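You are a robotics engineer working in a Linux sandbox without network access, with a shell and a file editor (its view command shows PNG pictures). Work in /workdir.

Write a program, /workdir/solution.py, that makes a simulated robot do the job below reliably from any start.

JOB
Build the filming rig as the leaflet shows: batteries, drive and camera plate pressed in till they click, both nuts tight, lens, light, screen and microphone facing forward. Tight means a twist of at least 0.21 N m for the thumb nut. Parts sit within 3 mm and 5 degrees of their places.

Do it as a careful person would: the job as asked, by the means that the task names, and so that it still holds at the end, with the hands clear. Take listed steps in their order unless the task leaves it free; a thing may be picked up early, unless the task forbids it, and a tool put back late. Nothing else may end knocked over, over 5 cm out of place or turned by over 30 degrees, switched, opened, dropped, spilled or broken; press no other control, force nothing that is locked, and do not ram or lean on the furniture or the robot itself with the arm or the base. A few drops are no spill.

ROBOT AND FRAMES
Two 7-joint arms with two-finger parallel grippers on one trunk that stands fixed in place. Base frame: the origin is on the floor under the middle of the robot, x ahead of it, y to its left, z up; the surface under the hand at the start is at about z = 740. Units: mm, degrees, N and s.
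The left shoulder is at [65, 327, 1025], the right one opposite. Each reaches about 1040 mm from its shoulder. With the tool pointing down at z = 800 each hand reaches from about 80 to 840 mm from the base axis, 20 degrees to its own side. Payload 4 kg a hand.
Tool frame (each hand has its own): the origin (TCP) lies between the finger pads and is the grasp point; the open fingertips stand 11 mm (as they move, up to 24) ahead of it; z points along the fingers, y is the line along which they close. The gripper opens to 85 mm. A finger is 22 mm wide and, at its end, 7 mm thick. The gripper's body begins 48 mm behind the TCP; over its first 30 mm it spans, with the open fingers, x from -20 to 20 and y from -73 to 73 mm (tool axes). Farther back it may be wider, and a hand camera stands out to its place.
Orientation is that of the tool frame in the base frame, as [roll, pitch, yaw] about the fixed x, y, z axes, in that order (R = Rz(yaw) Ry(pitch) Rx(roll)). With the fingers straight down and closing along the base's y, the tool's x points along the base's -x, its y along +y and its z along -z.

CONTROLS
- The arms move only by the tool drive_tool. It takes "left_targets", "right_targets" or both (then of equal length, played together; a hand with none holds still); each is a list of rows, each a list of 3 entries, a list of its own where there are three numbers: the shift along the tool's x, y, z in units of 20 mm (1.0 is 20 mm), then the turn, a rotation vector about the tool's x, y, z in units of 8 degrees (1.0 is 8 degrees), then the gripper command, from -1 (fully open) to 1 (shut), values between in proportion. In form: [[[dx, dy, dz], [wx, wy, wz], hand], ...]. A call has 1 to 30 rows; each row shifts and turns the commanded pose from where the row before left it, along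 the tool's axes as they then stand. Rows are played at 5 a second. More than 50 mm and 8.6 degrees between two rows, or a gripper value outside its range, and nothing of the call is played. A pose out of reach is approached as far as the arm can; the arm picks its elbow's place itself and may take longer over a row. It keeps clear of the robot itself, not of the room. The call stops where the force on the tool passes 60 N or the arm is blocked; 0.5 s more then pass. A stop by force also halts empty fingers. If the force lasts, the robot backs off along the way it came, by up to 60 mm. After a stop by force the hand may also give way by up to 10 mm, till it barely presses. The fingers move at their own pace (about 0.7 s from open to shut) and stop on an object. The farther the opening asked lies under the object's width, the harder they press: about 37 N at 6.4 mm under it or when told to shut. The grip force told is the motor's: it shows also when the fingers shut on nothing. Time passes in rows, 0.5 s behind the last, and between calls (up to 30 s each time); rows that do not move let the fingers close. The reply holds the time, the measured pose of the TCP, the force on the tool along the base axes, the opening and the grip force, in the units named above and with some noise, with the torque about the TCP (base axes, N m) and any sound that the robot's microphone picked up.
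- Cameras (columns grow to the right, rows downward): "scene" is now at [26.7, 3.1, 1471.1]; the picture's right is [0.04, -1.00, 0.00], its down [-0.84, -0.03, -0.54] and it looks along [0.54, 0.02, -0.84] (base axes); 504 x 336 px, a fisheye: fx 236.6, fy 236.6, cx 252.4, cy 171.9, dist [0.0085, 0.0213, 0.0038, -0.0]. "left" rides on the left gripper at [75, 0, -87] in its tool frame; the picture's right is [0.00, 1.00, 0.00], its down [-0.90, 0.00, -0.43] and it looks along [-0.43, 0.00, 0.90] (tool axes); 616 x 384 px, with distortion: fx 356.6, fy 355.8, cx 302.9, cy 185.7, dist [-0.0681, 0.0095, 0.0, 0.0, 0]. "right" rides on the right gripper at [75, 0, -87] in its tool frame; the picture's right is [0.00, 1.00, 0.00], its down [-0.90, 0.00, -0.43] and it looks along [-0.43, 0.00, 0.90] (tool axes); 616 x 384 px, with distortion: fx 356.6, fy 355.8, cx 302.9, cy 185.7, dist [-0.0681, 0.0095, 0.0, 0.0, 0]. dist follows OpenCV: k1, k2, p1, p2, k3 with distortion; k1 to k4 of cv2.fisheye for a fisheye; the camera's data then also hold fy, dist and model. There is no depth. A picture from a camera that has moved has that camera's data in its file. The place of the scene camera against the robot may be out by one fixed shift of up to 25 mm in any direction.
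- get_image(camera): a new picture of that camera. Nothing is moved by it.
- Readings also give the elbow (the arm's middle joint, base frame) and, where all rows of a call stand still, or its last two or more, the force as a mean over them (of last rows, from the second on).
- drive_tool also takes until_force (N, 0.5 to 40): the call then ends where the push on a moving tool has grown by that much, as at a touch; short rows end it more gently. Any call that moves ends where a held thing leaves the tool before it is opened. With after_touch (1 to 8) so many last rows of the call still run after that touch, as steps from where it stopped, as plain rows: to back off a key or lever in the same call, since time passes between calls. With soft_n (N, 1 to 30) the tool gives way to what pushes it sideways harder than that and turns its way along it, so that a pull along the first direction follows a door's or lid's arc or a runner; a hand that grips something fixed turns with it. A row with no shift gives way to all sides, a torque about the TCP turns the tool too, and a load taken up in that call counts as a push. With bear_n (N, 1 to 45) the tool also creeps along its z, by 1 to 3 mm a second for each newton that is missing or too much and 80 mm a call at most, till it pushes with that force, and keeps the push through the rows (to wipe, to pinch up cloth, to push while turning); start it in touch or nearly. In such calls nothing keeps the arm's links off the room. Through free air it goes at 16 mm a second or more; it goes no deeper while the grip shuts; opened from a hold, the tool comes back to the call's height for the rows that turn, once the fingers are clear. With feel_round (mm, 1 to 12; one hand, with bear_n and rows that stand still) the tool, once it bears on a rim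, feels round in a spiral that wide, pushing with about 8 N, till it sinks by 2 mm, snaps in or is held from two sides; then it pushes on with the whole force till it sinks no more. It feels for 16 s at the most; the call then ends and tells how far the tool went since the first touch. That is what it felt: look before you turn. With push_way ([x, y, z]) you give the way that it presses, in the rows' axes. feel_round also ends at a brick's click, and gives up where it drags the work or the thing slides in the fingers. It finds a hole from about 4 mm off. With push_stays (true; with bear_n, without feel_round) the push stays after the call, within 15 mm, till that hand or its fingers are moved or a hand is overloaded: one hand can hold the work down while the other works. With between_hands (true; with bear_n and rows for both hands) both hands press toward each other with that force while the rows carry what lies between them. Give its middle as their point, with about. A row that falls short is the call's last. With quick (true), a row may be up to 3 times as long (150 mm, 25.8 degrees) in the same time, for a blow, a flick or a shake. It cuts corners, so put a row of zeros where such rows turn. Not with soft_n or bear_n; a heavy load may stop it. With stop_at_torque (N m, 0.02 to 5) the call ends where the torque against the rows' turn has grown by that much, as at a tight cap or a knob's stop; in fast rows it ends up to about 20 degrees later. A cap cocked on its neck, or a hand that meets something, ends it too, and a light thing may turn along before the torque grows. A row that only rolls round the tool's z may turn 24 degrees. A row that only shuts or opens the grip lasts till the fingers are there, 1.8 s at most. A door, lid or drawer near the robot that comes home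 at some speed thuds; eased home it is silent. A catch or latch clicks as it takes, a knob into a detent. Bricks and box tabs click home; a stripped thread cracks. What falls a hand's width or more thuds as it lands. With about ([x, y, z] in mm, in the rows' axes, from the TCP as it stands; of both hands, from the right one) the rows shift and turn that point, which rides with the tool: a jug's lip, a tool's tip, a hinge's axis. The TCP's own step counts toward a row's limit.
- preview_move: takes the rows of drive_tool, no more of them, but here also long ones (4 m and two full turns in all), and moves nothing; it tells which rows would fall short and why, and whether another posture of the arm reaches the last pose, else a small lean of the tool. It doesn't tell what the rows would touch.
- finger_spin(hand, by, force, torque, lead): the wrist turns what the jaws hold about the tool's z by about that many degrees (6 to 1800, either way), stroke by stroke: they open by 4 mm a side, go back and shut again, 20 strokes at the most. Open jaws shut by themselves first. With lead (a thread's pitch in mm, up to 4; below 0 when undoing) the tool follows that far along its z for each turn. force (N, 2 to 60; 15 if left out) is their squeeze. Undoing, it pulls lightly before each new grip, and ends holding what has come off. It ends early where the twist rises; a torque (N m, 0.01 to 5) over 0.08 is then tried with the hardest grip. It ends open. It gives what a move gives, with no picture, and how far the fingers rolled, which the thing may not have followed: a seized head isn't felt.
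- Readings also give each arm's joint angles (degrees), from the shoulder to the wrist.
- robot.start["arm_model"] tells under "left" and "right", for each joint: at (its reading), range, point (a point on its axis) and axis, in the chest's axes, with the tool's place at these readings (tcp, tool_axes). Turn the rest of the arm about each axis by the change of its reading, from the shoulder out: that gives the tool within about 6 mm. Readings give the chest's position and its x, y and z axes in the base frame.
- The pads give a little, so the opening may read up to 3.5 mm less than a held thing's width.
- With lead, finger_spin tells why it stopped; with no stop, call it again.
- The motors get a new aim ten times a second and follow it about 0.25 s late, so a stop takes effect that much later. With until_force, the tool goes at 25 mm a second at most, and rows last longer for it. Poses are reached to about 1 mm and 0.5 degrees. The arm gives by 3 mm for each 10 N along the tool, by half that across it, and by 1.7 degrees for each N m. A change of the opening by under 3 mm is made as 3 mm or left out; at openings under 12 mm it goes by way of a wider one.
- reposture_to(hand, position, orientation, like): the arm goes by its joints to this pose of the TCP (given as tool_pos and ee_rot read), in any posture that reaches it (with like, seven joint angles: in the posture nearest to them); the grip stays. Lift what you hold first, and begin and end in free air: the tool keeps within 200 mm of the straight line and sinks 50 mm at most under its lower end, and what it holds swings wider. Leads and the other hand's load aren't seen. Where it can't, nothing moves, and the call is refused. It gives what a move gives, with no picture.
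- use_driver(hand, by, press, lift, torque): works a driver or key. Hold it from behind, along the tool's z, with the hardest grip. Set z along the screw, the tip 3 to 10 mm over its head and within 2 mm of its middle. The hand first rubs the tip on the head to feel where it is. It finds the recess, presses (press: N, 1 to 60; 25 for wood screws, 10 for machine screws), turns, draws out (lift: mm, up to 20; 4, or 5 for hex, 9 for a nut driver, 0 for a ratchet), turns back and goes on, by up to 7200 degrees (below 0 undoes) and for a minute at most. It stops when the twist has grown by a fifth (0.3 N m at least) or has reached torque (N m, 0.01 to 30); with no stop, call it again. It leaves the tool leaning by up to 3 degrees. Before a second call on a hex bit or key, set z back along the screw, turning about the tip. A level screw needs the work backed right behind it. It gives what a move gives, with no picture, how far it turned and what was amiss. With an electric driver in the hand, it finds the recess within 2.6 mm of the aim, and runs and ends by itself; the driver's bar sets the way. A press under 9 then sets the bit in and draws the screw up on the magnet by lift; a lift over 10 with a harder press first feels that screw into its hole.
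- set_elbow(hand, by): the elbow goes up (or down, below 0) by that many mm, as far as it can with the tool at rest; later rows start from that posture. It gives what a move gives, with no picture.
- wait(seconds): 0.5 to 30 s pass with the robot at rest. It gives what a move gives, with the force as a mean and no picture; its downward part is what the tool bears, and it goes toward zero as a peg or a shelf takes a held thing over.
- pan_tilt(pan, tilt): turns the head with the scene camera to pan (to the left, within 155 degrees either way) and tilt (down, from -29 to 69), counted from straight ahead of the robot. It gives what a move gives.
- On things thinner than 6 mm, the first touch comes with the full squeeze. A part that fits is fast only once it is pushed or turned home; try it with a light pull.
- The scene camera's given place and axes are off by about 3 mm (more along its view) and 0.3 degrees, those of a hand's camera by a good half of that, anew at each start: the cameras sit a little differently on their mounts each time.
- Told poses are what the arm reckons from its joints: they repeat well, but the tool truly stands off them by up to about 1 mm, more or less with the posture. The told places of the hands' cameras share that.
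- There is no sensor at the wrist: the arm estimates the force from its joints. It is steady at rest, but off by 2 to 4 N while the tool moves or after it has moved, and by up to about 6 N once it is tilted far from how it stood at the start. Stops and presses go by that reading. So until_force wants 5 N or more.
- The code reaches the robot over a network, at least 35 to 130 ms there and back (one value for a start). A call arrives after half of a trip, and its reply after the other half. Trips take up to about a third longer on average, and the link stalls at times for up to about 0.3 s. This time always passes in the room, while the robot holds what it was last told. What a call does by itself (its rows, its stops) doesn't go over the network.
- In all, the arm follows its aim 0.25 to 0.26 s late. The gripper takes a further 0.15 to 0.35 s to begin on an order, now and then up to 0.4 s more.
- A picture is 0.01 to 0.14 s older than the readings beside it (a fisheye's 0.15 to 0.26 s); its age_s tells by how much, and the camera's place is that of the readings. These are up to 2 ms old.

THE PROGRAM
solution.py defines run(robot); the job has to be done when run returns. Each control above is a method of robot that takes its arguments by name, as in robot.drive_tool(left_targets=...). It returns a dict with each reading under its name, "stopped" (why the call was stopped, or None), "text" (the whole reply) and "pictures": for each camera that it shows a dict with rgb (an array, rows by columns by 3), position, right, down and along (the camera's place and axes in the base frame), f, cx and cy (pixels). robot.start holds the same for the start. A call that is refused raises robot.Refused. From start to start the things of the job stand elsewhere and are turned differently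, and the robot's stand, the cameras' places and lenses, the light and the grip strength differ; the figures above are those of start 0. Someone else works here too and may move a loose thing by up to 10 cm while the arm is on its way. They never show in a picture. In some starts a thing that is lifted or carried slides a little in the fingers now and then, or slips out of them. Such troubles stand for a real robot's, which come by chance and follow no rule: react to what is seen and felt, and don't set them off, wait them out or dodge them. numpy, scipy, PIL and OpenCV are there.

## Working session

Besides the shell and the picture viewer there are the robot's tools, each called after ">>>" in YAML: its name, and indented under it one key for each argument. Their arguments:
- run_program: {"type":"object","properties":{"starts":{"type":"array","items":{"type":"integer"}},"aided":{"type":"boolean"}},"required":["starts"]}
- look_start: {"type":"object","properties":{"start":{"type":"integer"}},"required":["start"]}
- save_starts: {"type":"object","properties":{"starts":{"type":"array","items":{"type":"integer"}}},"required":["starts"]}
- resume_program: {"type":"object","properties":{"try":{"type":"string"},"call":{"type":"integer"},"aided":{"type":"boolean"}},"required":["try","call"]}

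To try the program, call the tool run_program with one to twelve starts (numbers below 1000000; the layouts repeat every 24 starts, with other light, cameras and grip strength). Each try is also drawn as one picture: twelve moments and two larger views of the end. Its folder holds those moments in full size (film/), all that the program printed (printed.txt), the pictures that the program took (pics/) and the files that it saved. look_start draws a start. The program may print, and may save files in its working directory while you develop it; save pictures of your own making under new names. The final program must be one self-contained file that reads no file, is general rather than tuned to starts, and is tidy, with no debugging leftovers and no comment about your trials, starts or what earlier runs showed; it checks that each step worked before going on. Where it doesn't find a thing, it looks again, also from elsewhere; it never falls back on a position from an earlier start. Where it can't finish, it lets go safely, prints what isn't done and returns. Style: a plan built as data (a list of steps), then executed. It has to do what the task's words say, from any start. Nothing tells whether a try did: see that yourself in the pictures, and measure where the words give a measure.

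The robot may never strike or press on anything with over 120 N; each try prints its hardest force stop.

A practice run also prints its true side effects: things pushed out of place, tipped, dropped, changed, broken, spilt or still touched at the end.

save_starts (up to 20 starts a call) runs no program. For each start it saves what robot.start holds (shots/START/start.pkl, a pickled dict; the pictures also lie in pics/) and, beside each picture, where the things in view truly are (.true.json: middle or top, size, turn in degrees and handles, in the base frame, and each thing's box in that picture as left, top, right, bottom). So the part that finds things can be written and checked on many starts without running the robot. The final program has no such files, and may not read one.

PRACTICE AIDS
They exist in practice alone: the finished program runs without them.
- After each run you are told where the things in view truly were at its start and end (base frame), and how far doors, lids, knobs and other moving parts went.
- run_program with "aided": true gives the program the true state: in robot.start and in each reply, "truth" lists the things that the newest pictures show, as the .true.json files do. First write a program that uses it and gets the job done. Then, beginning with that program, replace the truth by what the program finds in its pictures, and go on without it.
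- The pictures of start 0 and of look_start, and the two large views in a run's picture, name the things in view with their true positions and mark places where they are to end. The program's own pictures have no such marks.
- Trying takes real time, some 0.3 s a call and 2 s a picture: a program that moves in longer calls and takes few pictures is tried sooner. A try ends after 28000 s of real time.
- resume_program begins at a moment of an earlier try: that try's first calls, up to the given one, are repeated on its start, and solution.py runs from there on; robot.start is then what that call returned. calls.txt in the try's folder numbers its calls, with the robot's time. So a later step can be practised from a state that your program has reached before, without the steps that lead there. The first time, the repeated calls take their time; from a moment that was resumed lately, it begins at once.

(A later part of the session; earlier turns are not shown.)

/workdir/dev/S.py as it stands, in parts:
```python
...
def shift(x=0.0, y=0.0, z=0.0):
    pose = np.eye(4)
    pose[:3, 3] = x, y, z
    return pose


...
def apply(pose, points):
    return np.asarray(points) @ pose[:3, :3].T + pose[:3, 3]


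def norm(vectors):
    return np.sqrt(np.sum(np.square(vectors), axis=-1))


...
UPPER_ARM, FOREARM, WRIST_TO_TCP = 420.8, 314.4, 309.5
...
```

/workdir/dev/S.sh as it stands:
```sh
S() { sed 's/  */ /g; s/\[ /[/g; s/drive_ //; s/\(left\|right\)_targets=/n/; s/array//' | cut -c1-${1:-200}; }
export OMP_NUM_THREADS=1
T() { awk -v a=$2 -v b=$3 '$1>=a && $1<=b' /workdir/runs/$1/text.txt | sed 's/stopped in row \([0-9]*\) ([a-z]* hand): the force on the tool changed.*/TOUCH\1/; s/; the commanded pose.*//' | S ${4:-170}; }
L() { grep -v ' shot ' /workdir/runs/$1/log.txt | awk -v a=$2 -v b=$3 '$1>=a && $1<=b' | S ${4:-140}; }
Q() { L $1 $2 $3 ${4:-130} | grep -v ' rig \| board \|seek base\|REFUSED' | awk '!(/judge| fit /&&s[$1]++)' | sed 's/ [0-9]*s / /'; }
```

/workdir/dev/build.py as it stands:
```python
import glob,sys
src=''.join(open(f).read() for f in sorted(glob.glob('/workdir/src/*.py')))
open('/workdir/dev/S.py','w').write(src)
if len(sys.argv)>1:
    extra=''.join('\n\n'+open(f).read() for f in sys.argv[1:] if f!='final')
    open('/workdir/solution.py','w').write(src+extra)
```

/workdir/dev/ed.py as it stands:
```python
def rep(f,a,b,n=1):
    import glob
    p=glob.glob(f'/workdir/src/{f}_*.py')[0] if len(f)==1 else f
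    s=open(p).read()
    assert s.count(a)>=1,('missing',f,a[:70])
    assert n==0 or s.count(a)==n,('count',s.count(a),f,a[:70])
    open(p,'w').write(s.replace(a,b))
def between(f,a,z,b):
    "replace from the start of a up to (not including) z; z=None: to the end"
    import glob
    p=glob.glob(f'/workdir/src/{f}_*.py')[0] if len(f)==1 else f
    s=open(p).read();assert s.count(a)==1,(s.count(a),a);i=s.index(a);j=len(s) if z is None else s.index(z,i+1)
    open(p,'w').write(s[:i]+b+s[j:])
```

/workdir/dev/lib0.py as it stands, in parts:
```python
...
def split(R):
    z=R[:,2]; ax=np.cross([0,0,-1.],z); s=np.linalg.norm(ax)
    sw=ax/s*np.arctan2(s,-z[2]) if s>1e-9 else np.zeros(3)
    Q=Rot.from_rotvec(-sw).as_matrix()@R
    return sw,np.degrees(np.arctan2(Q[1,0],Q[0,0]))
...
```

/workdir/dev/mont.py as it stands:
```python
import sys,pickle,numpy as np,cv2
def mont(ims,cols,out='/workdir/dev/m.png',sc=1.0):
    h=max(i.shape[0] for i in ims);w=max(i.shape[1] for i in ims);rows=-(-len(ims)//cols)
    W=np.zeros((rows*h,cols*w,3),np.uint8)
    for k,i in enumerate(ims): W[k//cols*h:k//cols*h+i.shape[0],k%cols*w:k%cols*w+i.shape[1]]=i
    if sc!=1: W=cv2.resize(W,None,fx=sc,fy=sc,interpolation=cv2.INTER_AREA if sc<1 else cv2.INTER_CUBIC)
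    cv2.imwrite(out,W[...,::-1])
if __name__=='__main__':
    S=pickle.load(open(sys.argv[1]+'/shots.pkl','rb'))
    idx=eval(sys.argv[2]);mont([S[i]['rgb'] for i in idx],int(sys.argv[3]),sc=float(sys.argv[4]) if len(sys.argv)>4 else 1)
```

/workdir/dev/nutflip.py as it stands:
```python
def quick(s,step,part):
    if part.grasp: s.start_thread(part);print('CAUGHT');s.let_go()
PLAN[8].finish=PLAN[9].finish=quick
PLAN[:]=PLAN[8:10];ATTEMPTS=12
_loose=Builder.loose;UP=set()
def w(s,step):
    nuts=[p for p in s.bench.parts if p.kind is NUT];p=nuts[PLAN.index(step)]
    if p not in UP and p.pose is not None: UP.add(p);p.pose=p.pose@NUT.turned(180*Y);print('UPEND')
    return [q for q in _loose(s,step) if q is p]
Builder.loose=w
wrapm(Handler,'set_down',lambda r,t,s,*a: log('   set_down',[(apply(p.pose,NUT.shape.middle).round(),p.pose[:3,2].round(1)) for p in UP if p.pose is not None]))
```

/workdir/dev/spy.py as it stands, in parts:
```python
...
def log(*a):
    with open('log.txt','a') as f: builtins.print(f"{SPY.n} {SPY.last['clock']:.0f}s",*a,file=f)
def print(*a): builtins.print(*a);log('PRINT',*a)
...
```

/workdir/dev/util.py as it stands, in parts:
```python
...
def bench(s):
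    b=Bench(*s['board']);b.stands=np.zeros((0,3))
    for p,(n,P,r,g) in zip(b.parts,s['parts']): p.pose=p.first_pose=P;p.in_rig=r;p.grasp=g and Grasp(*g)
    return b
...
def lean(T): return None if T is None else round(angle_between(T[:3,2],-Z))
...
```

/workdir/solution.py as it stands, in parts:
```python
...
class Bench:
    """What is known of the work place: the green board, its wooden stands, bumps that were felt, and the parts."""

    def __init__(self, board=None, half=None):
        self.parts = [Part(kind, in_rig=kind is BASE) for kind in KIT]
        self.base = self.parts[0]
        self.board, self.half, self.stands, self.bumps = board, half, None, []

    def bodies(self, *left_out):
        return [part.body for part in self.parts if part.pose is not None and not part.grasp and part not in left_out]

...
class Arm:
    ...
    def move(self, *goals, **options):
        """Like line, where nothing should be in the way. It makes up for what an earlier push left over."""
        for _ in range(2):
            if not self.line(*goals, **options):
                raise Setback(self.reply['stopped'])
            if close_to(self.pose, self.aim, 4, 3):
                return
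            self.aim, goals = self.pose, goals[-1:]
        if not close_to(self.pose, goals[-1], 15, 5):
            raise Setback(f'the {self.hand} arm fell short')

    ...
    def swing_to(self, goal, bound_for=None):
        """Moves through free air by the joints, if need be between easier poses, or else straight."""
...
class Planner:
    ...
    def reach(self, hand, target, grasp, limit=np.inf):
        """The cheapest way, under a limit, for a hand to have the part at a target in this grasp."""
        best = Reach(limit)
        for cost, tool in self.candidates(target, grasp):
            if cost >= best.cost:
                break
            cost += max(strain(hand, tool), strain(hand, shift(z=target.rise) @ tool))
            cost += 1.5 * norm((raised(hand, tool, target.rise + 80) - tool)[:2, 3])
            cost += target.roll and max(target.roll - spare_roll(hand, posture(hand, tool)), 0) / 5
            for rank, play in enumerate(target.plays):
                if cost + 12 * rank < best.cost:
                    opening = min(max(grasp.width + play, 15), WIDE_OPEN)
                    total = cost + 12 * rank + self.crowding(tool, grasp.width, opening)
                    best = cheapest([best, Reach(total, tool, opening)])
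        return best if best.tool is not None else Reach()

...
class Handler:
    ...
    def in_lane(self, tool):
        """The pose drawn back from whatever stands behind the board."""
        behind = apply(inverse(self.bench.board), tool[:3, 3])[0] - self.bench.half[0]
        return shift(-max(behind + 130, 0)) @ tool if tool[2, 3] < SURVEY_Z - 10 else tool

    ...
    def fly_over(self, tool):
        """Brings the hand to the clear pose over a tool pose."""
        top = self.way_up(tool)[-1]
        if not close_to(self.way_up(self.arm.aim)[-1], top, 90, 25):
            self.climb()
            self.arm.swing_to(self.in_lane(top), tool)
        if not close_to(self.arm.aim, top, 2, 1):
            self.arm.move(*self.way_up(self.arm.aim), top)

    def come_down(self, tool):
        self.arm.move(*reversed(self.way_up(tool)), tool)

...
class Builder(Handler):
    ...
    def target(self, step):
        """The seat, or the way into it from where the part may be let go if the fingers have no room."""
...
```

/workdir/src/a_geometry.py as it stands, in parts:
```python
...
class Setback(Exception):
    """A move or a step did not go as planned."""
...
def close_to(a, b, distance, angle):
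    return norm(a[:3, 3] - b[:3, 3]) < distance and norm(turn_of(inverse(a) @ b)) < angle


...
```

>>> run_program:
  starts: [240,243,245,247,249,261]
  aided: true

```text
start 240: the program ran to its end; ended at 1420 s after 599 calls; force stops 0; side effects: none; picture: runs/029_start240/film.png
truly, at the start (base frame, mm): rig base middle [438.0, 33.0, 814.0], turned -89.0 degrees; wooden grip middle [526.0, 336.0, 798.0], turned -68.0 degrees; wooden grip middle [558.0, -233.0, 798.0], turned 106.0 degrees; video camera middle [377.0, 397.0, 784.0], turned -45.0 degrees; top bar middle [459.0, -384.0, 764.0], turned 173.0 degrees; video light middle [575.0, -163.0, 784.0], turned -173.0 degrees; warm filter middle [531.0, 425.0, 779.0], turned 1.0 degrees; sound receiver middle [583.0, 228.0, 776.0], turned 151.0 degrees; microphone cradle middle [317.0, -97.0, 770.0], turned -83.0 degrees; microphone middle [454.0, -267.0, 766.0], turned -89.0 degrees; rig battery middle [634.0, 165.0, 761.0], turned 39.0 degrees; thumb nut middle [337.0, 267.0, 755.0], turned -31.0 degrees; rig battery middle [622.0, 73.0, 761.0], turned -152.0 degrees; thumb nut middle [475.0, -308.0, 755.0], turned -86.0 degrees; video drive middle [590.0, -54.0, 778.0], turned 1.0 degrees; camera plate middle [317.0, 185.0, 758.0], turned -161.0 degrees
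truly, at the end (base frame, mm): rig base middle [438.0, 33.0, 814.0], turned -89.0 degrees; wooden grip middle [527.0, 336.0, 798.0], turned -68.0 degrees; wooden grip middle [558.0, -233.0, 798.0], turned 106.0 degrees; video camera middle [377.0, 397.0, 784.0], turned -45.0 degrees; top bar middle [460.0, -384.0, 764.0], turned 173.0 degrees; video light middle [575.0, -163.0, 784.0], turned -173.0 degrees; warm filter middle [531.0, 425.0, 779.0], turned 1.0 degrees; sound receiver middle [583.0, 228.0, 776.0], turned 151.0 degrees; microphone cradle middle [317.0, -97.0, 770.0], turned -83.0 degrees; microphone middle [454.0, -267.0, 766.0], turned -89.0 degrees; rig battery middle [634.0, 165.0, 761.0], turned 39.0 degrees; thumb nut middle [415.0, 143.0, 886.0], turned 81.0 degrees; rig battery middle [622.0, 73.0, 761.0], turned -152.0 degrees; thumb nut middle [420.0, -77.0, 886.0], turned -158.0 degrees; video drive middle [590.0, -54.0, 778.0], turned 1.0 degrees; camera plate middle [317.0, 185.0, 758.0], turned -161.0 degrees
UPEND
tighten the left thumb nut: the nut has not caught its thread and has to be turned over
tighten the left thumb nut: stopped in row 7 (right hand): the held thing left the tool; the commanded pose is now the measured one
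CAUGHT
UPEND
tighten the right thumb nut: the nut has not caught its thread and has to be turned over
CAUGHT
The rig is built.

start 243: the program ran to its end; ended at 1372 s after 595 calls; force stops 0; side effects: none; picture: runs/029_start243/film.png
truly, at the start (base frame, mm): rig base middle [585.0, -140.0, 814.0], turned -90.0 degrees; wooden grip middle [699.0, 176.0, 798.0], turned -144.0 degrees; wooden grip middle [736.0, -404.0, 798.0], turned -147.0 degrees; video camera middle [575.0, 174.0, 784.0], turned 171.0 degrees; top bar middle [625.0, -525.0, 766.0], turned 0.0 degrees; video light middle [790.0, -420.0, 784.0], turned -85.0 degrees; warm filter middle [685.0, 250.0, 779.0], turned 0.0 degrees; sound receiver middle [722.0, -1.0, 776.0], turned 45.0 degrees; microphone cradle middle [481.0, -449.0, 770.0], turned 142.0 degrees; microphone middle [596.0, -440.0, 766.0], turned -90.0 degrees; rig battery middle [781.0, -148.0, 761.0], turned -151.0 degrees; thumb nut middle [518.0, 279.0, 755.0], turned -150.0 degrees; rig battery middle [778.0, -276.0, 761.0], turned -161.0 degrees; thumb nut middle [466.0, -359.0, 755.0], turned 41.0 degrees; video drive middle [735.0, -230.0, 778.0], turned 0.0 degrees; camera plate middle [473.0, 63.0, 758.0], turned 98.0 degrees
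truly, at the end (base frame, mm): rig base middle [585.0, -140.0, 814.0], turned -90.0 degrees; wooden grip middle [699.0, 176.0, 798.0], turned -144.0 degrees; wooden grip middle [736.0, -404.0, 798.0], turned -147.0 degrees; video camera middle [575.0, 174.0, 784.0], turned 171.0 degrees; top bar middle [625.0, -525.0, 766.0], turned 0.0 degrees; video light middle [790.0, -420.0, 784.0], turned -85.0 degrees; warm filter middle [685.0, 250.0, 779.0], turned 0.0 degrees; sound receiver middle [722.0, -1.0, 776.0], turned 45.0 degrees; microphone cradle middle [481.0, -449.0, 770.0], turned 142.0 degrees; microphone middle [596.0, -440.0, 766.0], turned -90.0 degrees; rig battery middle [781.0, -148.0, 761.0], turned -151.0 degrees; thumb nut middle [565.0, -30.0, 886.0], turned -115.0 degrees; rig battery middle [778.0, -276.0, 761.0], turned -161.0 degrees; thumb nut middle [565.0, -250.0, 886.0], turned 5.0 degrees; video drive middle [735.0, -230.0, 778.0], turned 0.0 degrees; camera plate middle [473.0, 63.0, 758.0], turned 98.0 degrees
UPEND
tighten the left thumb nut: the nut has not caught its thread and has to be turned over
tighten the left thumb nut: the fingers did not close on the thumb nut
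CAUGHT
UPEND
tighten the right thumb nut: the nut has not caught its thread and has to be turned over
CAUGHT
The rig is built.

start 245: the program ran to its end; ended at 1182 s after 509 calls; force stops 0; side effects: none; picture: runs/029_start245/film.png
truly, at the start (base frame, mm): rig base middle [522.0, -39.0, 814.0], turned -97.0 degrees; wooden grip middle [767.0, 135.0, 798.0], turned -103.0 degrees; wooden grip middle [784.0, -263.0, 798.0], turned 100.0 degrees; video camera middle [578.0, 279.0, 784.0], turned 84.0 degrees; top bar middle [660.0, -540.0, 757.0], turned 6.0 degrees; video light middle [737.0, -411.0, 784.0], turned 23.0 degrees; warm filter middle [685.0, 300.0, 779.0], turned 0.0 degrees; sound receiver middle [700.0, 121.0, 776.0], turned 120.0 degrees; microphone cradle middle [568.0, -459.0, 770.0], turned 163.0 degrees; microphone middle [476.0, -270.0, 761.0], turned 43.0 degrees; rig battery middle [779.0, -36.0, 761.0], turned 34.0 degrees; thumb nut middle [497.0, 301.0, 755.0], turned 140.0 degrees; rig battery middle [764.0, -118.0, 761.0], turned 78.0 degrees; thumb nut middle [641.0, -319.0, 755.0], turned 165.0 degrees; video drive middle [735.0, -180.0, 778.0], turned 0.0 degrees; camera plate middle [476.0, 166.0, 758.0], turned -19.0 degrees
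truly, at the end (base frame, mm): rig base middle [522.0, -39.0, 814.0], turned -97.0 degrees; wooden grip middle [767.0, 135.0, 798.0], turned -104.0 degrees; wooden grip middle [784.0, -263.0, 798.0], turned 99.0 degrees; video camera middle [578.0, 279.0, 784.0], turned 83.0 degrees; top bar middle [660.0, -540.0, 757.0], turned 6.0 degrees; video light middle [737.0, -411.0, 784.0], turned 23.0 degrees; warm filter middle [685.0, 300.0, 779.0], turned 0.0 degrees; sound receiver middle [700.0, 121.0, 776.0], turned 120.0 degrees; microphone cradle middle [568.0, -459.0, 770.0], turned 163.0 degrees; microphone middle [476.0, -270.0, 761.0], turned 43.0 degrees; rig battery middle [779.0, -36.0, 761.0], turned 33.0 degrees; thumb nut middle [488.0, -146.0, 886.0], turned -136.0 degrees; rig battery middle [764.0, -118.0, 761.0], turned 78.0 degrees; thumb nut middle [516.0, 73.0, 886.0], turned 28.0 degrees; video drive middle [735.0, -180.0, 778.0], turned 0.0 degrees; camera plate middle [476.0, 166.0, 758.0], turned -19.0 degrees
UPEND
tighten the left thumb nut: the nut has not caught its thread and has to be turned over
CAUGHT
UPEND
tighten the right thumb nut: the nut has not caught its thread and has to be turned over
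CAUGHT
The rig is built.

start 247: the program ran to its end; ended at 1712 s after 690 calls; force stops 0; side effects: rig nut1 is still touched; picture: runs/029_start247/film.png
truly, at the start (base frame, mm): rig base middle [435.0, 10.0, 814.0], turned -90.0 degrees; wooden grip middle [553.0, 316.0, 798.0], turned 140.0 degrees; wooden grip middle [583.0, -163.0, 798.0], turned -120.0 degrees; video camera middle [398.0, 433.0, 784.0], turned -33.0 degrees; top bar middle [454.0, -427.0, 760.0], turned 13.0 degrees; video light middle [684.0, -308.0, 753.0], turned -109.0 degrees; warm filter middle [535.0, 400.0, 779.0], turned 0.0 degrees; sound receiver middle [465.0, 303.0, 776.0], turned -59.0 degrees; microphone cradle middle [380.0, -195.0, 770.0], turned 93.0 degrees; microphone middle [411.0, -245.0, 761.0], turned -93.0 degrees; rig battery middle [555.0, 158.0, 761.0], turned -172.0 degrees; thumb nut middle [328.0, 180.0, 755.0], turned 87.0 degrees; rig battery middle [597.0, -34.0, 761.0], turned 172.0 degrees; thumb nut middle [407.0, -320.0, 755.0], turned -170.0 degrees; video drive middle [585.0, -80.0, 778.0], turned 0.0 degrees; camera plate middle [307.0, 117.0, 758.0], turned 164.0 degrees
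truly, at the end (base frame, mm): rig base middle [435.0, 10.0, 814.0], turned -90.0 degrees; wooden grip middle [553.0, 316.0, 798.0], turned 140.0 degrees; wooden grip middle [583.0, -163.0, 798.0], turned -120.0 degrees; video camera middle [398.0, 433.0, 784.0], turned -33.0 degrees; top bar middle [454.0, -427.0, 760.0], turned 13.0 degrees; video light middle [684.0, -308.0, 753.0], turned -109.0 degrees; warm filter middle [535.0, 400.0, 779.0], turned 0.0 degrees; sound receiver middle [465.0, 303.0, 776.0], turned -59.0 degrees; microphone cradle middle [380.0, -195.0, 770.0], turned 93.0 degrees; microphone middle [411.0, -245.0, 761.0], turned -93.0 degrees; rig battery middle [555.0, 158.0, 761.0], turned -172.0 degrees; thumb nut middle [328.0, 180.0, 755.0], turned 87.0 degrees; rig battery middle [597.0, -34.0, 761.0], turned 172.0 degrees; thumb nut middle [380.0, 523.0, 1178.0], turned -123.0 degrees; video drive middle [585.0, -80.0, 778.0], turned 0.0 degrees; camera plate middle [307.0, 117.0, 758.0], turned 164.0 degrees
UPEND
tighten the left thumb nut: the nut has not caught its thread and has to be turned over
tighten the left thumb nut: the left arm fell short
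tighten the left thumb nut: the left arm fell short
tighten the left thumb nut: the left arm fell short
tighten the left thumb nut: the left arm fell short
tighten the left thumb nut: the left arm fell short
tighten the left thumb nut: the left arm fell short
tighten the left thumb nut: the left arm fell short
tighten the left thumb nut: the left arm fell short
tighten the left thumb nut: the left arm fell short
While standing clear: the left arm fell short
While standing clear: the left arm fell short
Not done: tighten the left thumb nut; tighten the right thumb nut

start 249: the program ran to its end; ended at 1242 s after 514 calls; force stops 0; side effects: none; picture: runs/029_start249/film.png
truly, at the start (base frame, mm): rig base middle [541.0, -98.0, 814.0], turned 78.0 degrees; wooden grip middle [783.0, 118.0, 798.0], turned -72.0 degrees; wooden grip middle [791.0, -306.0, 798.0], turned 16.0 degrees; video camera middle [531.0, 336.0, 784.0], turned 53.0 degrees; top bar middle [571.0, -455.0, 766.0], turned 10.0 degrees; video light middle [694.0, -300.0, 784.0], turned -114.0 degrees; warm filter middle [685.0, 300.0, 779.0], turned 0.0 degrees; sound receiver middle [732.0, -59.0, 776.0], turned -19.0 degrees; microphone cradle middle [563.0, -344.0, 770.0], turned 93.0 degrees; microphone middle [595.0, -390.0, 766.0], turned -90.0 degrees; rig battery middle [729.0, 132.0, 761.0], turned 95.0 degrees; thumb nut middle [445.0, 164.0, 752.0], turned -56.0 degrees; rig battery middle [642.0, 244.0, 761.0], turned -64.0 degrees; thumb nut middle [465.0, -332.0, 755.0], turned -108.0 degrees; video drive middle [735.0, -180.0, 778.0], turned 0.0 degrees; camera plate middle [608.0, 122.0, 758.0], turned -84.0 degrees
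truly, at the end (base frame, mm): rig base middle [541.0, -98.0, 814.0], turned 79.0 degrees; wooden grip middle [783.0, 118.0, 798.0], turned -72.0 degrees; wooden grip middle [791.0, -306.0, 798.0], turned 16.0 degrees; video camera middle [531.0, 336.0, 784.0], turned 53.0 degrees; top bar middle [571.0, -455.0, 766.0], turned 10.0 degrees; video light middle [694.0, -300.0, 784.0], turned -114.0 degrees; warm filter middle [685.0, 300.0, 779.0], turned 0.0 degrees; sound receiver middle [732.0, -59.0, 776.0], turned -18.0 degrees; microphone cradle middle [563.0, -344.0, 770.0], turned 93.0 degrees; microphone middle [596.0, -390.0, 766.0], turned -90.0 degrees; rig battery middle [729.0, 132.0, 761.0], turned 95.0 degrees; thumb nut middle [582.0, 6.0, 886.0], turned -111.0 degrees; rig battery middle [642.0, 244.0, 761.0], turned -64.0 degrees; thumb nut middle [539.0, -210.0, 886.0], turned -171.0 degrees; video drive middle [735.0, -180.0, 778.0], turned 0.0 degrees; camera plate middle [608.0, 122.0, 758.0], turned -84.0 degrees
UPEND
tighten the left thumb nut: the nut has not caught its thread and has to be turned over
CAUGHT
UPEND
tighten the right thumb nut: the nut has not caught its thread and has to be turned over
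CAUGHT
The rig is built.

start 261: the program ran to its end; ended at 1230 s after 524 calls; force stops 0; side effects: none; picture: runs/029_start261/film.png
truly, at the start (base frame, mm): rig base middle [413.0, -124.0, 814.0], turned 59.0 degrees; wooden grip middle [619.0, -14.0, 798.0], turned -43.0 degrees; wooden grip middle [639.0, -316.0, 798.0], turned -61.0 degrees; video camera middle [332.0, 293.0, 784.0], turned -107.0 degrees; top bar middle [419.0, -515.0, 766.0], turned -167.0 degrees; video light middle [589.0, -378.0, 784.0], turned -87.0 degrees; warm filter middle [531.0, 275.0, 779.0], turned 1.0 degrees; sound receiver middle [516.0, 135.0, 776.0], turned -44.0 degrees; microphone cradle middle [459.0, -333.0, 770.0], turned -40.0 degrees; microphone middle [452.0, -416.0, 766.0], turned -89.0 degrees; rig battery middle [608.0, 95.0, 761.0], turned -25.0 degrees; thumb nut middle [358.0, 119.0, 755.0], turned 104.0 degrees; rig battery middle [591.0, -102.0, 761.0], turned 74.0 degrees; thumb nut middle [343.0, -393.0, 755.0], turned 38.0 degrees; video drive middle [588.0, -204.0, 778.0], turned 1.0 degrees; camera plate middle [438.0, 104.0, 758.0], turned 9.0 degrees
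truly, at the end (base frame, mm): rig base middle [413.0, -124.0, 814.0], turned 59.0 degrees; wooden grip middle [619.0, -14.0, 798.0], turned -43.0 degrees; wooden grip middle [639.0, -316.0, 798.0], turned -61.0 degrees; video camera middle [332.0, 293.0, 784.0], turned -107.0 degrees; top bar middle [420.0, -515.0, 766.0], turned -167.0 degrees; video light middle [589.0, -378.0, 784.0], turned -87.0 degrees; warm filter middle [531.0, 275.0, 779.0], turned 1.0 degrees; sound receiver middle [516.0, 135.0, 776.0], turned -44.0 degrees; microphone cradle middle [459.0, -333.0, 770.0], turned -40.0 degrees; microphone middle [452.0, -416.0, 766.0], turned -89.0 degrees; rig battery middle [608.0, 95.0, 761.0], turned -25.0 degrees; thumb nut middle [487.0, -40.0, 886.0], turned 104.0 degrees; rig battery middle [591.0, -102.0, 761.0], turned 74.0 degrees; thumb nut middle [372.0, -228.0, 886.0], turned -12.0 degrees; video drive middle [588.0, -204.0, 778.0], turned 1.0 degrees; camera plate middle [438.0, 104.0, 758.0], turned 9.0 degrees
UPEND
tighten the left thumb nut: the nut has not caught its thread and has to be turned over
CAUGHT
UPEND
tighten the right thumb nut: the nut has not caught its thread and has to be turned over
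CAUGHT
The rig is built.
```

```bash
cd /workdir/dev; cp ../final_v3.txt ../solution.py; . ./S.sh; n=$(grep -m1 "fell short" ../runs/029_start247/log.txt | cut -d' ' -f1); echo $n; L 029_start247 $((n-40)) $n 140 | grep -v " rig " | tail -12; T 029_start247 $((n-12)) $n 175
```

```text
228
201 460s board [476. 10. 748.] 0.0 [168. 438.]
201 460s seek base 0.7 (([434.5, 10.3, 814.2]), 0) err [-0.5 0.3 0.2] yaw 0.0 tilt 0.0/0 6s
201 460s seek light 0.36 (([685.6, -307.6, 752.4]), 90) err [1.6 0.4 -0.6] yaw 0.1 tilt 90.0/90 8s
201 460s seek light 0.16 (([433.3, -89.2, 907.1]), 0) err [-250.7 218.8 154.1] yaw -172.0 tilt 0.0/90 6s
201 460s plan thumb nut 1 inf None None 0.0s
201 460s plan thumb nut 54 642.4 left (29, 88, 150, 30, 60, 45) 5.0s
215 516s judge thumb nut 0.56 [475.5 -179.9 754.7] 0 err [-0.5 0.1 -0.3] yaw 0.0 tilt 0.0/180
223 527s REFUSED set_down>fly_over>swing_to>reposture {'hand': 'left', 'position': [364.0, 285.0, 1122.0], 'orientation': [180.0, -60.0, 45.
224 527s REFUSED set_down>fly_over>swing_to>reposture {'hand': 'left', 'position': [342.0, 330.0, 1122.0], 'orientation': [180.0, -60.0, 45.
225 527s REFUSED set_down>fly_over>swing_to>reposture {'hand': 'left', 'position': [312.0, 392.0, 1122.0], 'orientation': [180.0, -60.0, 45.
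228 544s PRINT tighten the left thumb nut: the left arm fell short
216 517.2 take>set_opening l n2 [475.9 -170.1 840.7] [180. 30. 89.9] F [-2.9 -2.2 0.1] w 45.2 [41 46 3 85 -44 37 -96] 1
217 520.8 take l n15 until_force=8.0 [475.5 -171.5 776.1] [180. 30. 89.9] F [-1.5 -1.2 0.3] w 45.2 [39 52 -1 86 -48 30 -89] 3
218 522.4 take>set_opening l n2 [475.6 -171.3 776.1] [180. 30. 90.] F [-1.6 -1.1 0.5] w 28.8 [39 52 -1 86 -48 30 -89] 3
219 523.1 take>look l n1 [475.6 -171.3 776.1] [180. 30. 90.] F [-1.5 -1. 0.4] w 28.8 [39 52 -1 86 -48 30 -89] 2
221 524.8 take l n5 until_force=20 [475. -171.3 796.1] [180. 30. 89.9] F [-0.9 -1.7 -0.8] w 28.8 [40 50 0 86 -47 32 -91] 3
222 527.0 set_down>fly_over>climb l n8 [475.4 -171.2 1010.2] [180. 30. 89.9] F [-1. -1.7 -0.4] w 28.8 [45 34 11 72 -35 58 -112] 3
226 542.4 set_down>fly_over>swing_to>reposture l repost [174.7 95.8 967.8] [179.9 0.1 45.2] F [-0.7 -0.3 -2.1] w 28.8 [8 59 -119 121 48 94 174] 20
227 543.5 set_down>fly_over>swing_to l n8 [239.6 160.5 1020.4] [180. -20.6 45.3] F [0.6 -1.3 -1.2] w 28.8 [10 55 -120 116 44 117 175] 2
228 544.3 set_down>fly_over>swing_to l n6 [239.6 162.9 1021.5] [179.7 -21.1 45.3] F [-0.1 -1.3 -0.7] w 28.8 [10 55 -120 116 43 117 175] 1
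```

```bash
cd /workdir/dev; cat > t.py <<'EOF'
from util import *
import re,ast
def wr(p,e):
    T=shift(*p);T[:3,:3]=Rotation.from_euler('xyz',e,degrees=True).as_matrix();return apply(T,-WRIST_TO_TCP*Z),T
ok=[];bad=[]
for d in sorted(glob.glob('/workdir/runs/02[01369]_*')+glob.glob('/workdir/runs/018_*')):
    try: L=open(d+'/text.txt').read().split('\n');G=open(d+'/log.txt').read().split('\n')
    except OSError: continue
    for l in L:
        m=re.search(r' ([lr]) repost \[(.*?)\] \[(.*?)\].* w \S+ \[(.*?)\]',l)
        if m:
            w,T=wr(np.array(m[2].split(),float),np.array(m[3].split(),float));j=np.array(m[4].split(),float)
            ok.append((norm(w[:2]),w[2],abs(j[2]),d[-12:]))
    for l in G:
        m=re.search(r"REFUSED.*'hand': '(\w+)', 'position': (\[.*?\]), 'orientation': (\[.*?\])",l)
        if m:
            w,T=wr(ast.literal_eval(m[2]),ast.literal_eval(m[3]));bad.append((norm(w[:2]),w[2],lean(T),d[-12:]))
edges=[0,180,200,220,240,260,280,300,340,400,500,900]
print('ok ',np.histogram([o[0] for o in ok],edges)[0]);print('odd',np.histogram([o[0] for o in ok if o[2]>60],edges)[0]);print('bad',np.histogram([o[0] for o in bad],edges)[0])
print(sorted({(round(a,-1),round(b,-1),c,d) for a,b,c,d in [(int(a),int(b),c,d) for a,b,c,d in bad] if a<300})[:14])
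print(sorted({(round(int(a),-1),round(int(b),-1),d) for a,b,c,d in ok if a<235 and c<60})[:12])
EOF
python3 t.py; grep -c "fell short" ../runs/02[0-9]_*/printed.txt ../runs/018_*/printed.txt | grep -v ":0"
```

```text
ok  [  16   22   50   57   79   51   83  251  717 1612 5490]
odd [0 4 7 0 0 0 0 0 0 0 1]
bad [  0  11  11  12   1   1   0   1   1  16 139]
[(200, 1280, 60, '029_start247'), (200, 1350, 60, '029_start247'), (200, 1360, 60, '029_start247'), (210, 1280, 60, '029_start247'), (210, 1350, 60, '029_start247'), (210, 1360, 60, '029_start247'), (220, 1350, 60, '/018_start91'), (240, 1280, 60, '029_start247'), (240, 1350, 60, '029_start247'), (240, 1360, 60, '029_start247'), (250, 1350, 60, '/018_start91'), (270, 1350, 60, '/018_start91')]
[(150, 1370, '020_start106'), (150, 1370, '026_start202'), (150, 1380, '020_start106'), (150, 1380, '026_start178'), (150, 1380, '026_start202'), (160, 1370, '020_start106'), (160, 1380, '020_start106'), (160, 1380, '021_start116'), (160, 1380, '023_start140'), (160, 1380, '026_start178'), (160, 1380, '026_start202'), (180, 1380, '021_start117')]
../runs/029_start247/printed.txt:11
```

```bash
cd /workdir/dev; grep -n -A3 "^class Setback" ../src/*.py; cat > e1.py <<'EOF'
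from ed import *
import re
src=open('/workdir/src/a_geometry.py').read()
block=re.search(r'class Setback\(Exception\):\n    """.*?"""\n',src,re.S)[0]
rep('a', block, block+'''

class Shortfall(Setback):
    """An arm has not reached the pose it was sent to."""
''')
rep('f', "raise Setback(f'the {self.hand} arm fell short')", "raise Shortfall(f'the {self.hand} arm fell short')")
rep('e', '''    """What is known of the work place: the green board, its wooden stands, bumps that were felt, and the parts."""
''', '''    """What is known of the work place: the green board, its wooden stands and the parts.

    bumps are points where the fingers met something unseen, dead_ends tool poses that an arm could not get over.
    """
''')
rep('e', "self.board, self.half, self.stands, self.bumps = board, half, None, []", "self.board, self.half, self.stands, self.bumps, self.dead_ends = board, half, None, [], []")
rep('g', '''            cost += target.roll and''', '''            cost += 100 * sum(close_to(tool, other, 100, 20) for other in self.bench.dead_ends)
            cost += target.roll and''')
rep('h', '''            self.arm.swing_to(self.in_lane(top), tool)
''', '''            try:
                self.arm.swing_to(self.in_lane(top), tool)
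            except Shortfall:
                self.bench.dead_ends.append(tool)
                raise
''')
EOF
python3 e1.py; python3 build.py spy.py; timeout 500 python3 -u mock.py 50 2>&1 | tail -3; python3 build.py spy.py nutflip.py
```

```text
../src/a_geometry.py:22:class Setback(Exception):
../src/a_geometry.py-23-    """A move or a step did not go as planned."""
../src/a_geometry.py-24-
../src/a_geometry.py-25-
    try: B.press_top(s,[p for p in B.bench.rig if p.kind is s.kind and B.height_over_seat(s,p.pose)<1][0],10)
                       ~~~~~~~~~~~~~~~~~~~~~~~~~~~~~~~~~~~~~~~~~~~~~~~~~~~~~~~~~~~~~~~~~~~~~~~~~~~~~~~^^^
IndexError: list index out of range
```

>>> run_program:
  starts: [247]
  aided: true

```text
start 247: the program ran to its end; ended at 1321 s after 554 calls; force stops 0; side effects: none; picture: runs/030_start247/film.png
truly, at the start (base frame, mm): rig base middle [435.0, 10.0, 814.0], turned -90.0 degrees; wooden grip middle [553.0, 316.0, 798.0], turned 140.0 degrees; wooden grip middle [583.0, -163.0, 798.0], turned -120.0 degrees; video camera middle [398.0, 433.0, 784.0], turned -33.0 degrees; top bar middle [454.0, -427.0, 760.0], turned 13.0 degrees; video light middle [684.0, -308.0, 753.0], turned -109.0 degrees; warm filter middle [535.0, 400.0, 779.0], turned 0.0 degrees; sound receiver middle [465.0, 303.0, 776.0], turned -59.0 degrees; microphone cradle middle [380.0, -195.0, 770.0], turned 93.0 degrees; microphone middle [411.0, -245.0, 761.0], turned -93.0 degrees; rig battery middle [555.0, 158.0, 761.0], turned -172.0 degrees; thumb nut middle [328.0, 180.0, 755.0], turned 87.0 degrees; rig battery middle [597.0, -34.0, 761.0], turned 172.0 degrees; thumb nut middle [407.0, -320.0, 755.0], turned -170.0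 degrees; video drive middle [585.0, -80.0, 778.0], turned 0.0 degrees; camera plate middle [307.0, 117.0, 758.0], turned 164.0 degrees
truly, at the end (base frame, mm): rig base middle [435.0, 10.0, 814.0], turned -90.0 degrees; wooden grip middle [553.0, 316.0, 798.0], turned 140.0 degrees; wooden grip middle [583.0, -163.0, 798.0], turned -120.0 degrees; video camera middle [398.0, 433.0, 784.0], turned -33.0 degrees; top bar middle [455.0, -427.0, 760.0], turned 13.0 degrees; video light middle [684.0, -308.0, 753.0], turned -109.0 degrees; warm filter middle [535.0, 400.0, 779.0], turned 0.0 degrees; sound receiver middle [465.0, 303.0, 776.0], turned -59.0 degrees; microphone cradle middle [380.0, -195.0, 770.0], turned 93.0 degrees; microphone middle [411.0, -245.0, 761.0], turned -93.0 degrees; rig battery middle [555.0, 158.0, 761.0], turned -172.0 degrees; thumb nut middle [414.0, -100.0, 886.0], turned 11.0 degrees; rig battery middle [597.0, -34.0, 761.0], turned 172.0 degrees; thumb nut middle [416.0, 120.0, 886.0], turned -175.0 degrees; video drive middle [585.0, -80.0, 778.0], turned 0.0 degrees; camera plate middle [307.0, 117.0, 758.0], turned 164.0 degrees
UPEND
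tighten the left thumb nut: the nut has not caught its thread and has to be turned over
CAUGHT
UPEND
tighten the right thumb nut: the nut has not caught its thread and has to be turned over
CAUGHT
The rig is built.
```

```bash
cd /workdir/dev; cat mock.py; grep -n "start_thread" -r ../src *.py | head -20
```

```text
"Kinematic mock: catches crashes and wrong goals without the simulator."
from util import *
import S as M
class R:
    Refused=KeyError
    def __init__(s): s.start=pickle.load(open(glob.glob('/workdir/shots/*/start.pkl')[0],'rb'));s.d=dict(s.start,stopped=None,text='heard: snap')
    def put(s,h,T): s.d=dict(s.d);s.d[h+'_tool_pos']=T[:3,3];s.d[h+'_ee_rot']=Rotation.from_matrix(T[:3,:3]).as_euler('xyz',degrees=True);s.d['stopped']=None;return s.d
    def drive_tool(s,**k):
        h='left' if 'left_targets' in k else 'right';T=toolof(s.d,h)
        for a,b,g in k[h+'_targets']:
            assert norm(np.array(a))<2.5 and norm(np.array(b))<1.07 and abs(g)<=1
            T=T@shift(*np.multiply(a,20))@turn(np.multiply(b,8))
        w=(1-g)*42.5;s.d=dict(s.d);s.d[h+'_grip_width']=s.w if w==0 else w
        return s.put(h,T)
    def reposture_to(s,hand,position,orientation,like):
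        T=toolof({'h_tool_pos':position,'h_ee_rot':orientation},'h')
        if strain(hand,T)==np.inf: print('   strain',[f.name for f in __import__('traceback').extract_stack()][-6:-3],posture(hand,T).round())
        return s.put(hand,T)
    def finger_spin(s,**k): return dict(s.d,stopped='twist rose to the torque',**{'fingers rolled':2200})
    def get_image(s,camera): return s.start
r=R();B=Builder(r);B.bench=loadb(sys.argv[1])
M.scored=lambda v,sh,p,o,**k:(.6-abs(p[2,1])*(sh is MICROPHONE.shape),p);M.fit=lambda *a,**k:(np.eye(4),.6);M.panel_vote=lambda *a:0
t0=B.take
def take(t): r.w=t.grasp.width;t0(t)
B.take=take;B.set_down0=B.set_down
def st():
    B.set_down=lambda:0
    try: Builder.start_thread(B)
    except Setback: pass
    B.set_down=B.set_down0
B.start_thread=st
lo=B.lower
def lower(step,seated,early):
    assert B.height_over_seat(step,seated@inverse(B.arm.load.grasp.tool))<.1;return lo(step,seated,early)
B.lower=lower
for s in PLAN:
    B.carry_out(s)
    if s.kind is not NUT:
        try: B.press_top(s,[p for p in B.bench.rig if p.kind is s.kind and B.height_over_seat(s,p.pose)<1][0],10)
        except Setback as e: print('  press:',e)
B.stand_clear();print('ok')
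../src/i_build.py:291:    def start_thread(self, part):
../src/i_build.py:313:            self.start_thread(part)
S.py:1990:    def start_thread(self, part):
S.py:2012:            self.start_thread(part)
drops.py:2:    if part.grasp: s.start_thread();s.let_go()
mock.py:28:    try: Builder.start_thread(B)
mock.py:31:B.start_thread=st
nutflip.py:2:    if part.grasp: s.start_thread(part);print('CAUGHT');s.let_go()
stress.py:4:    if part.grasp: s.start_thread();s.let_go()
```

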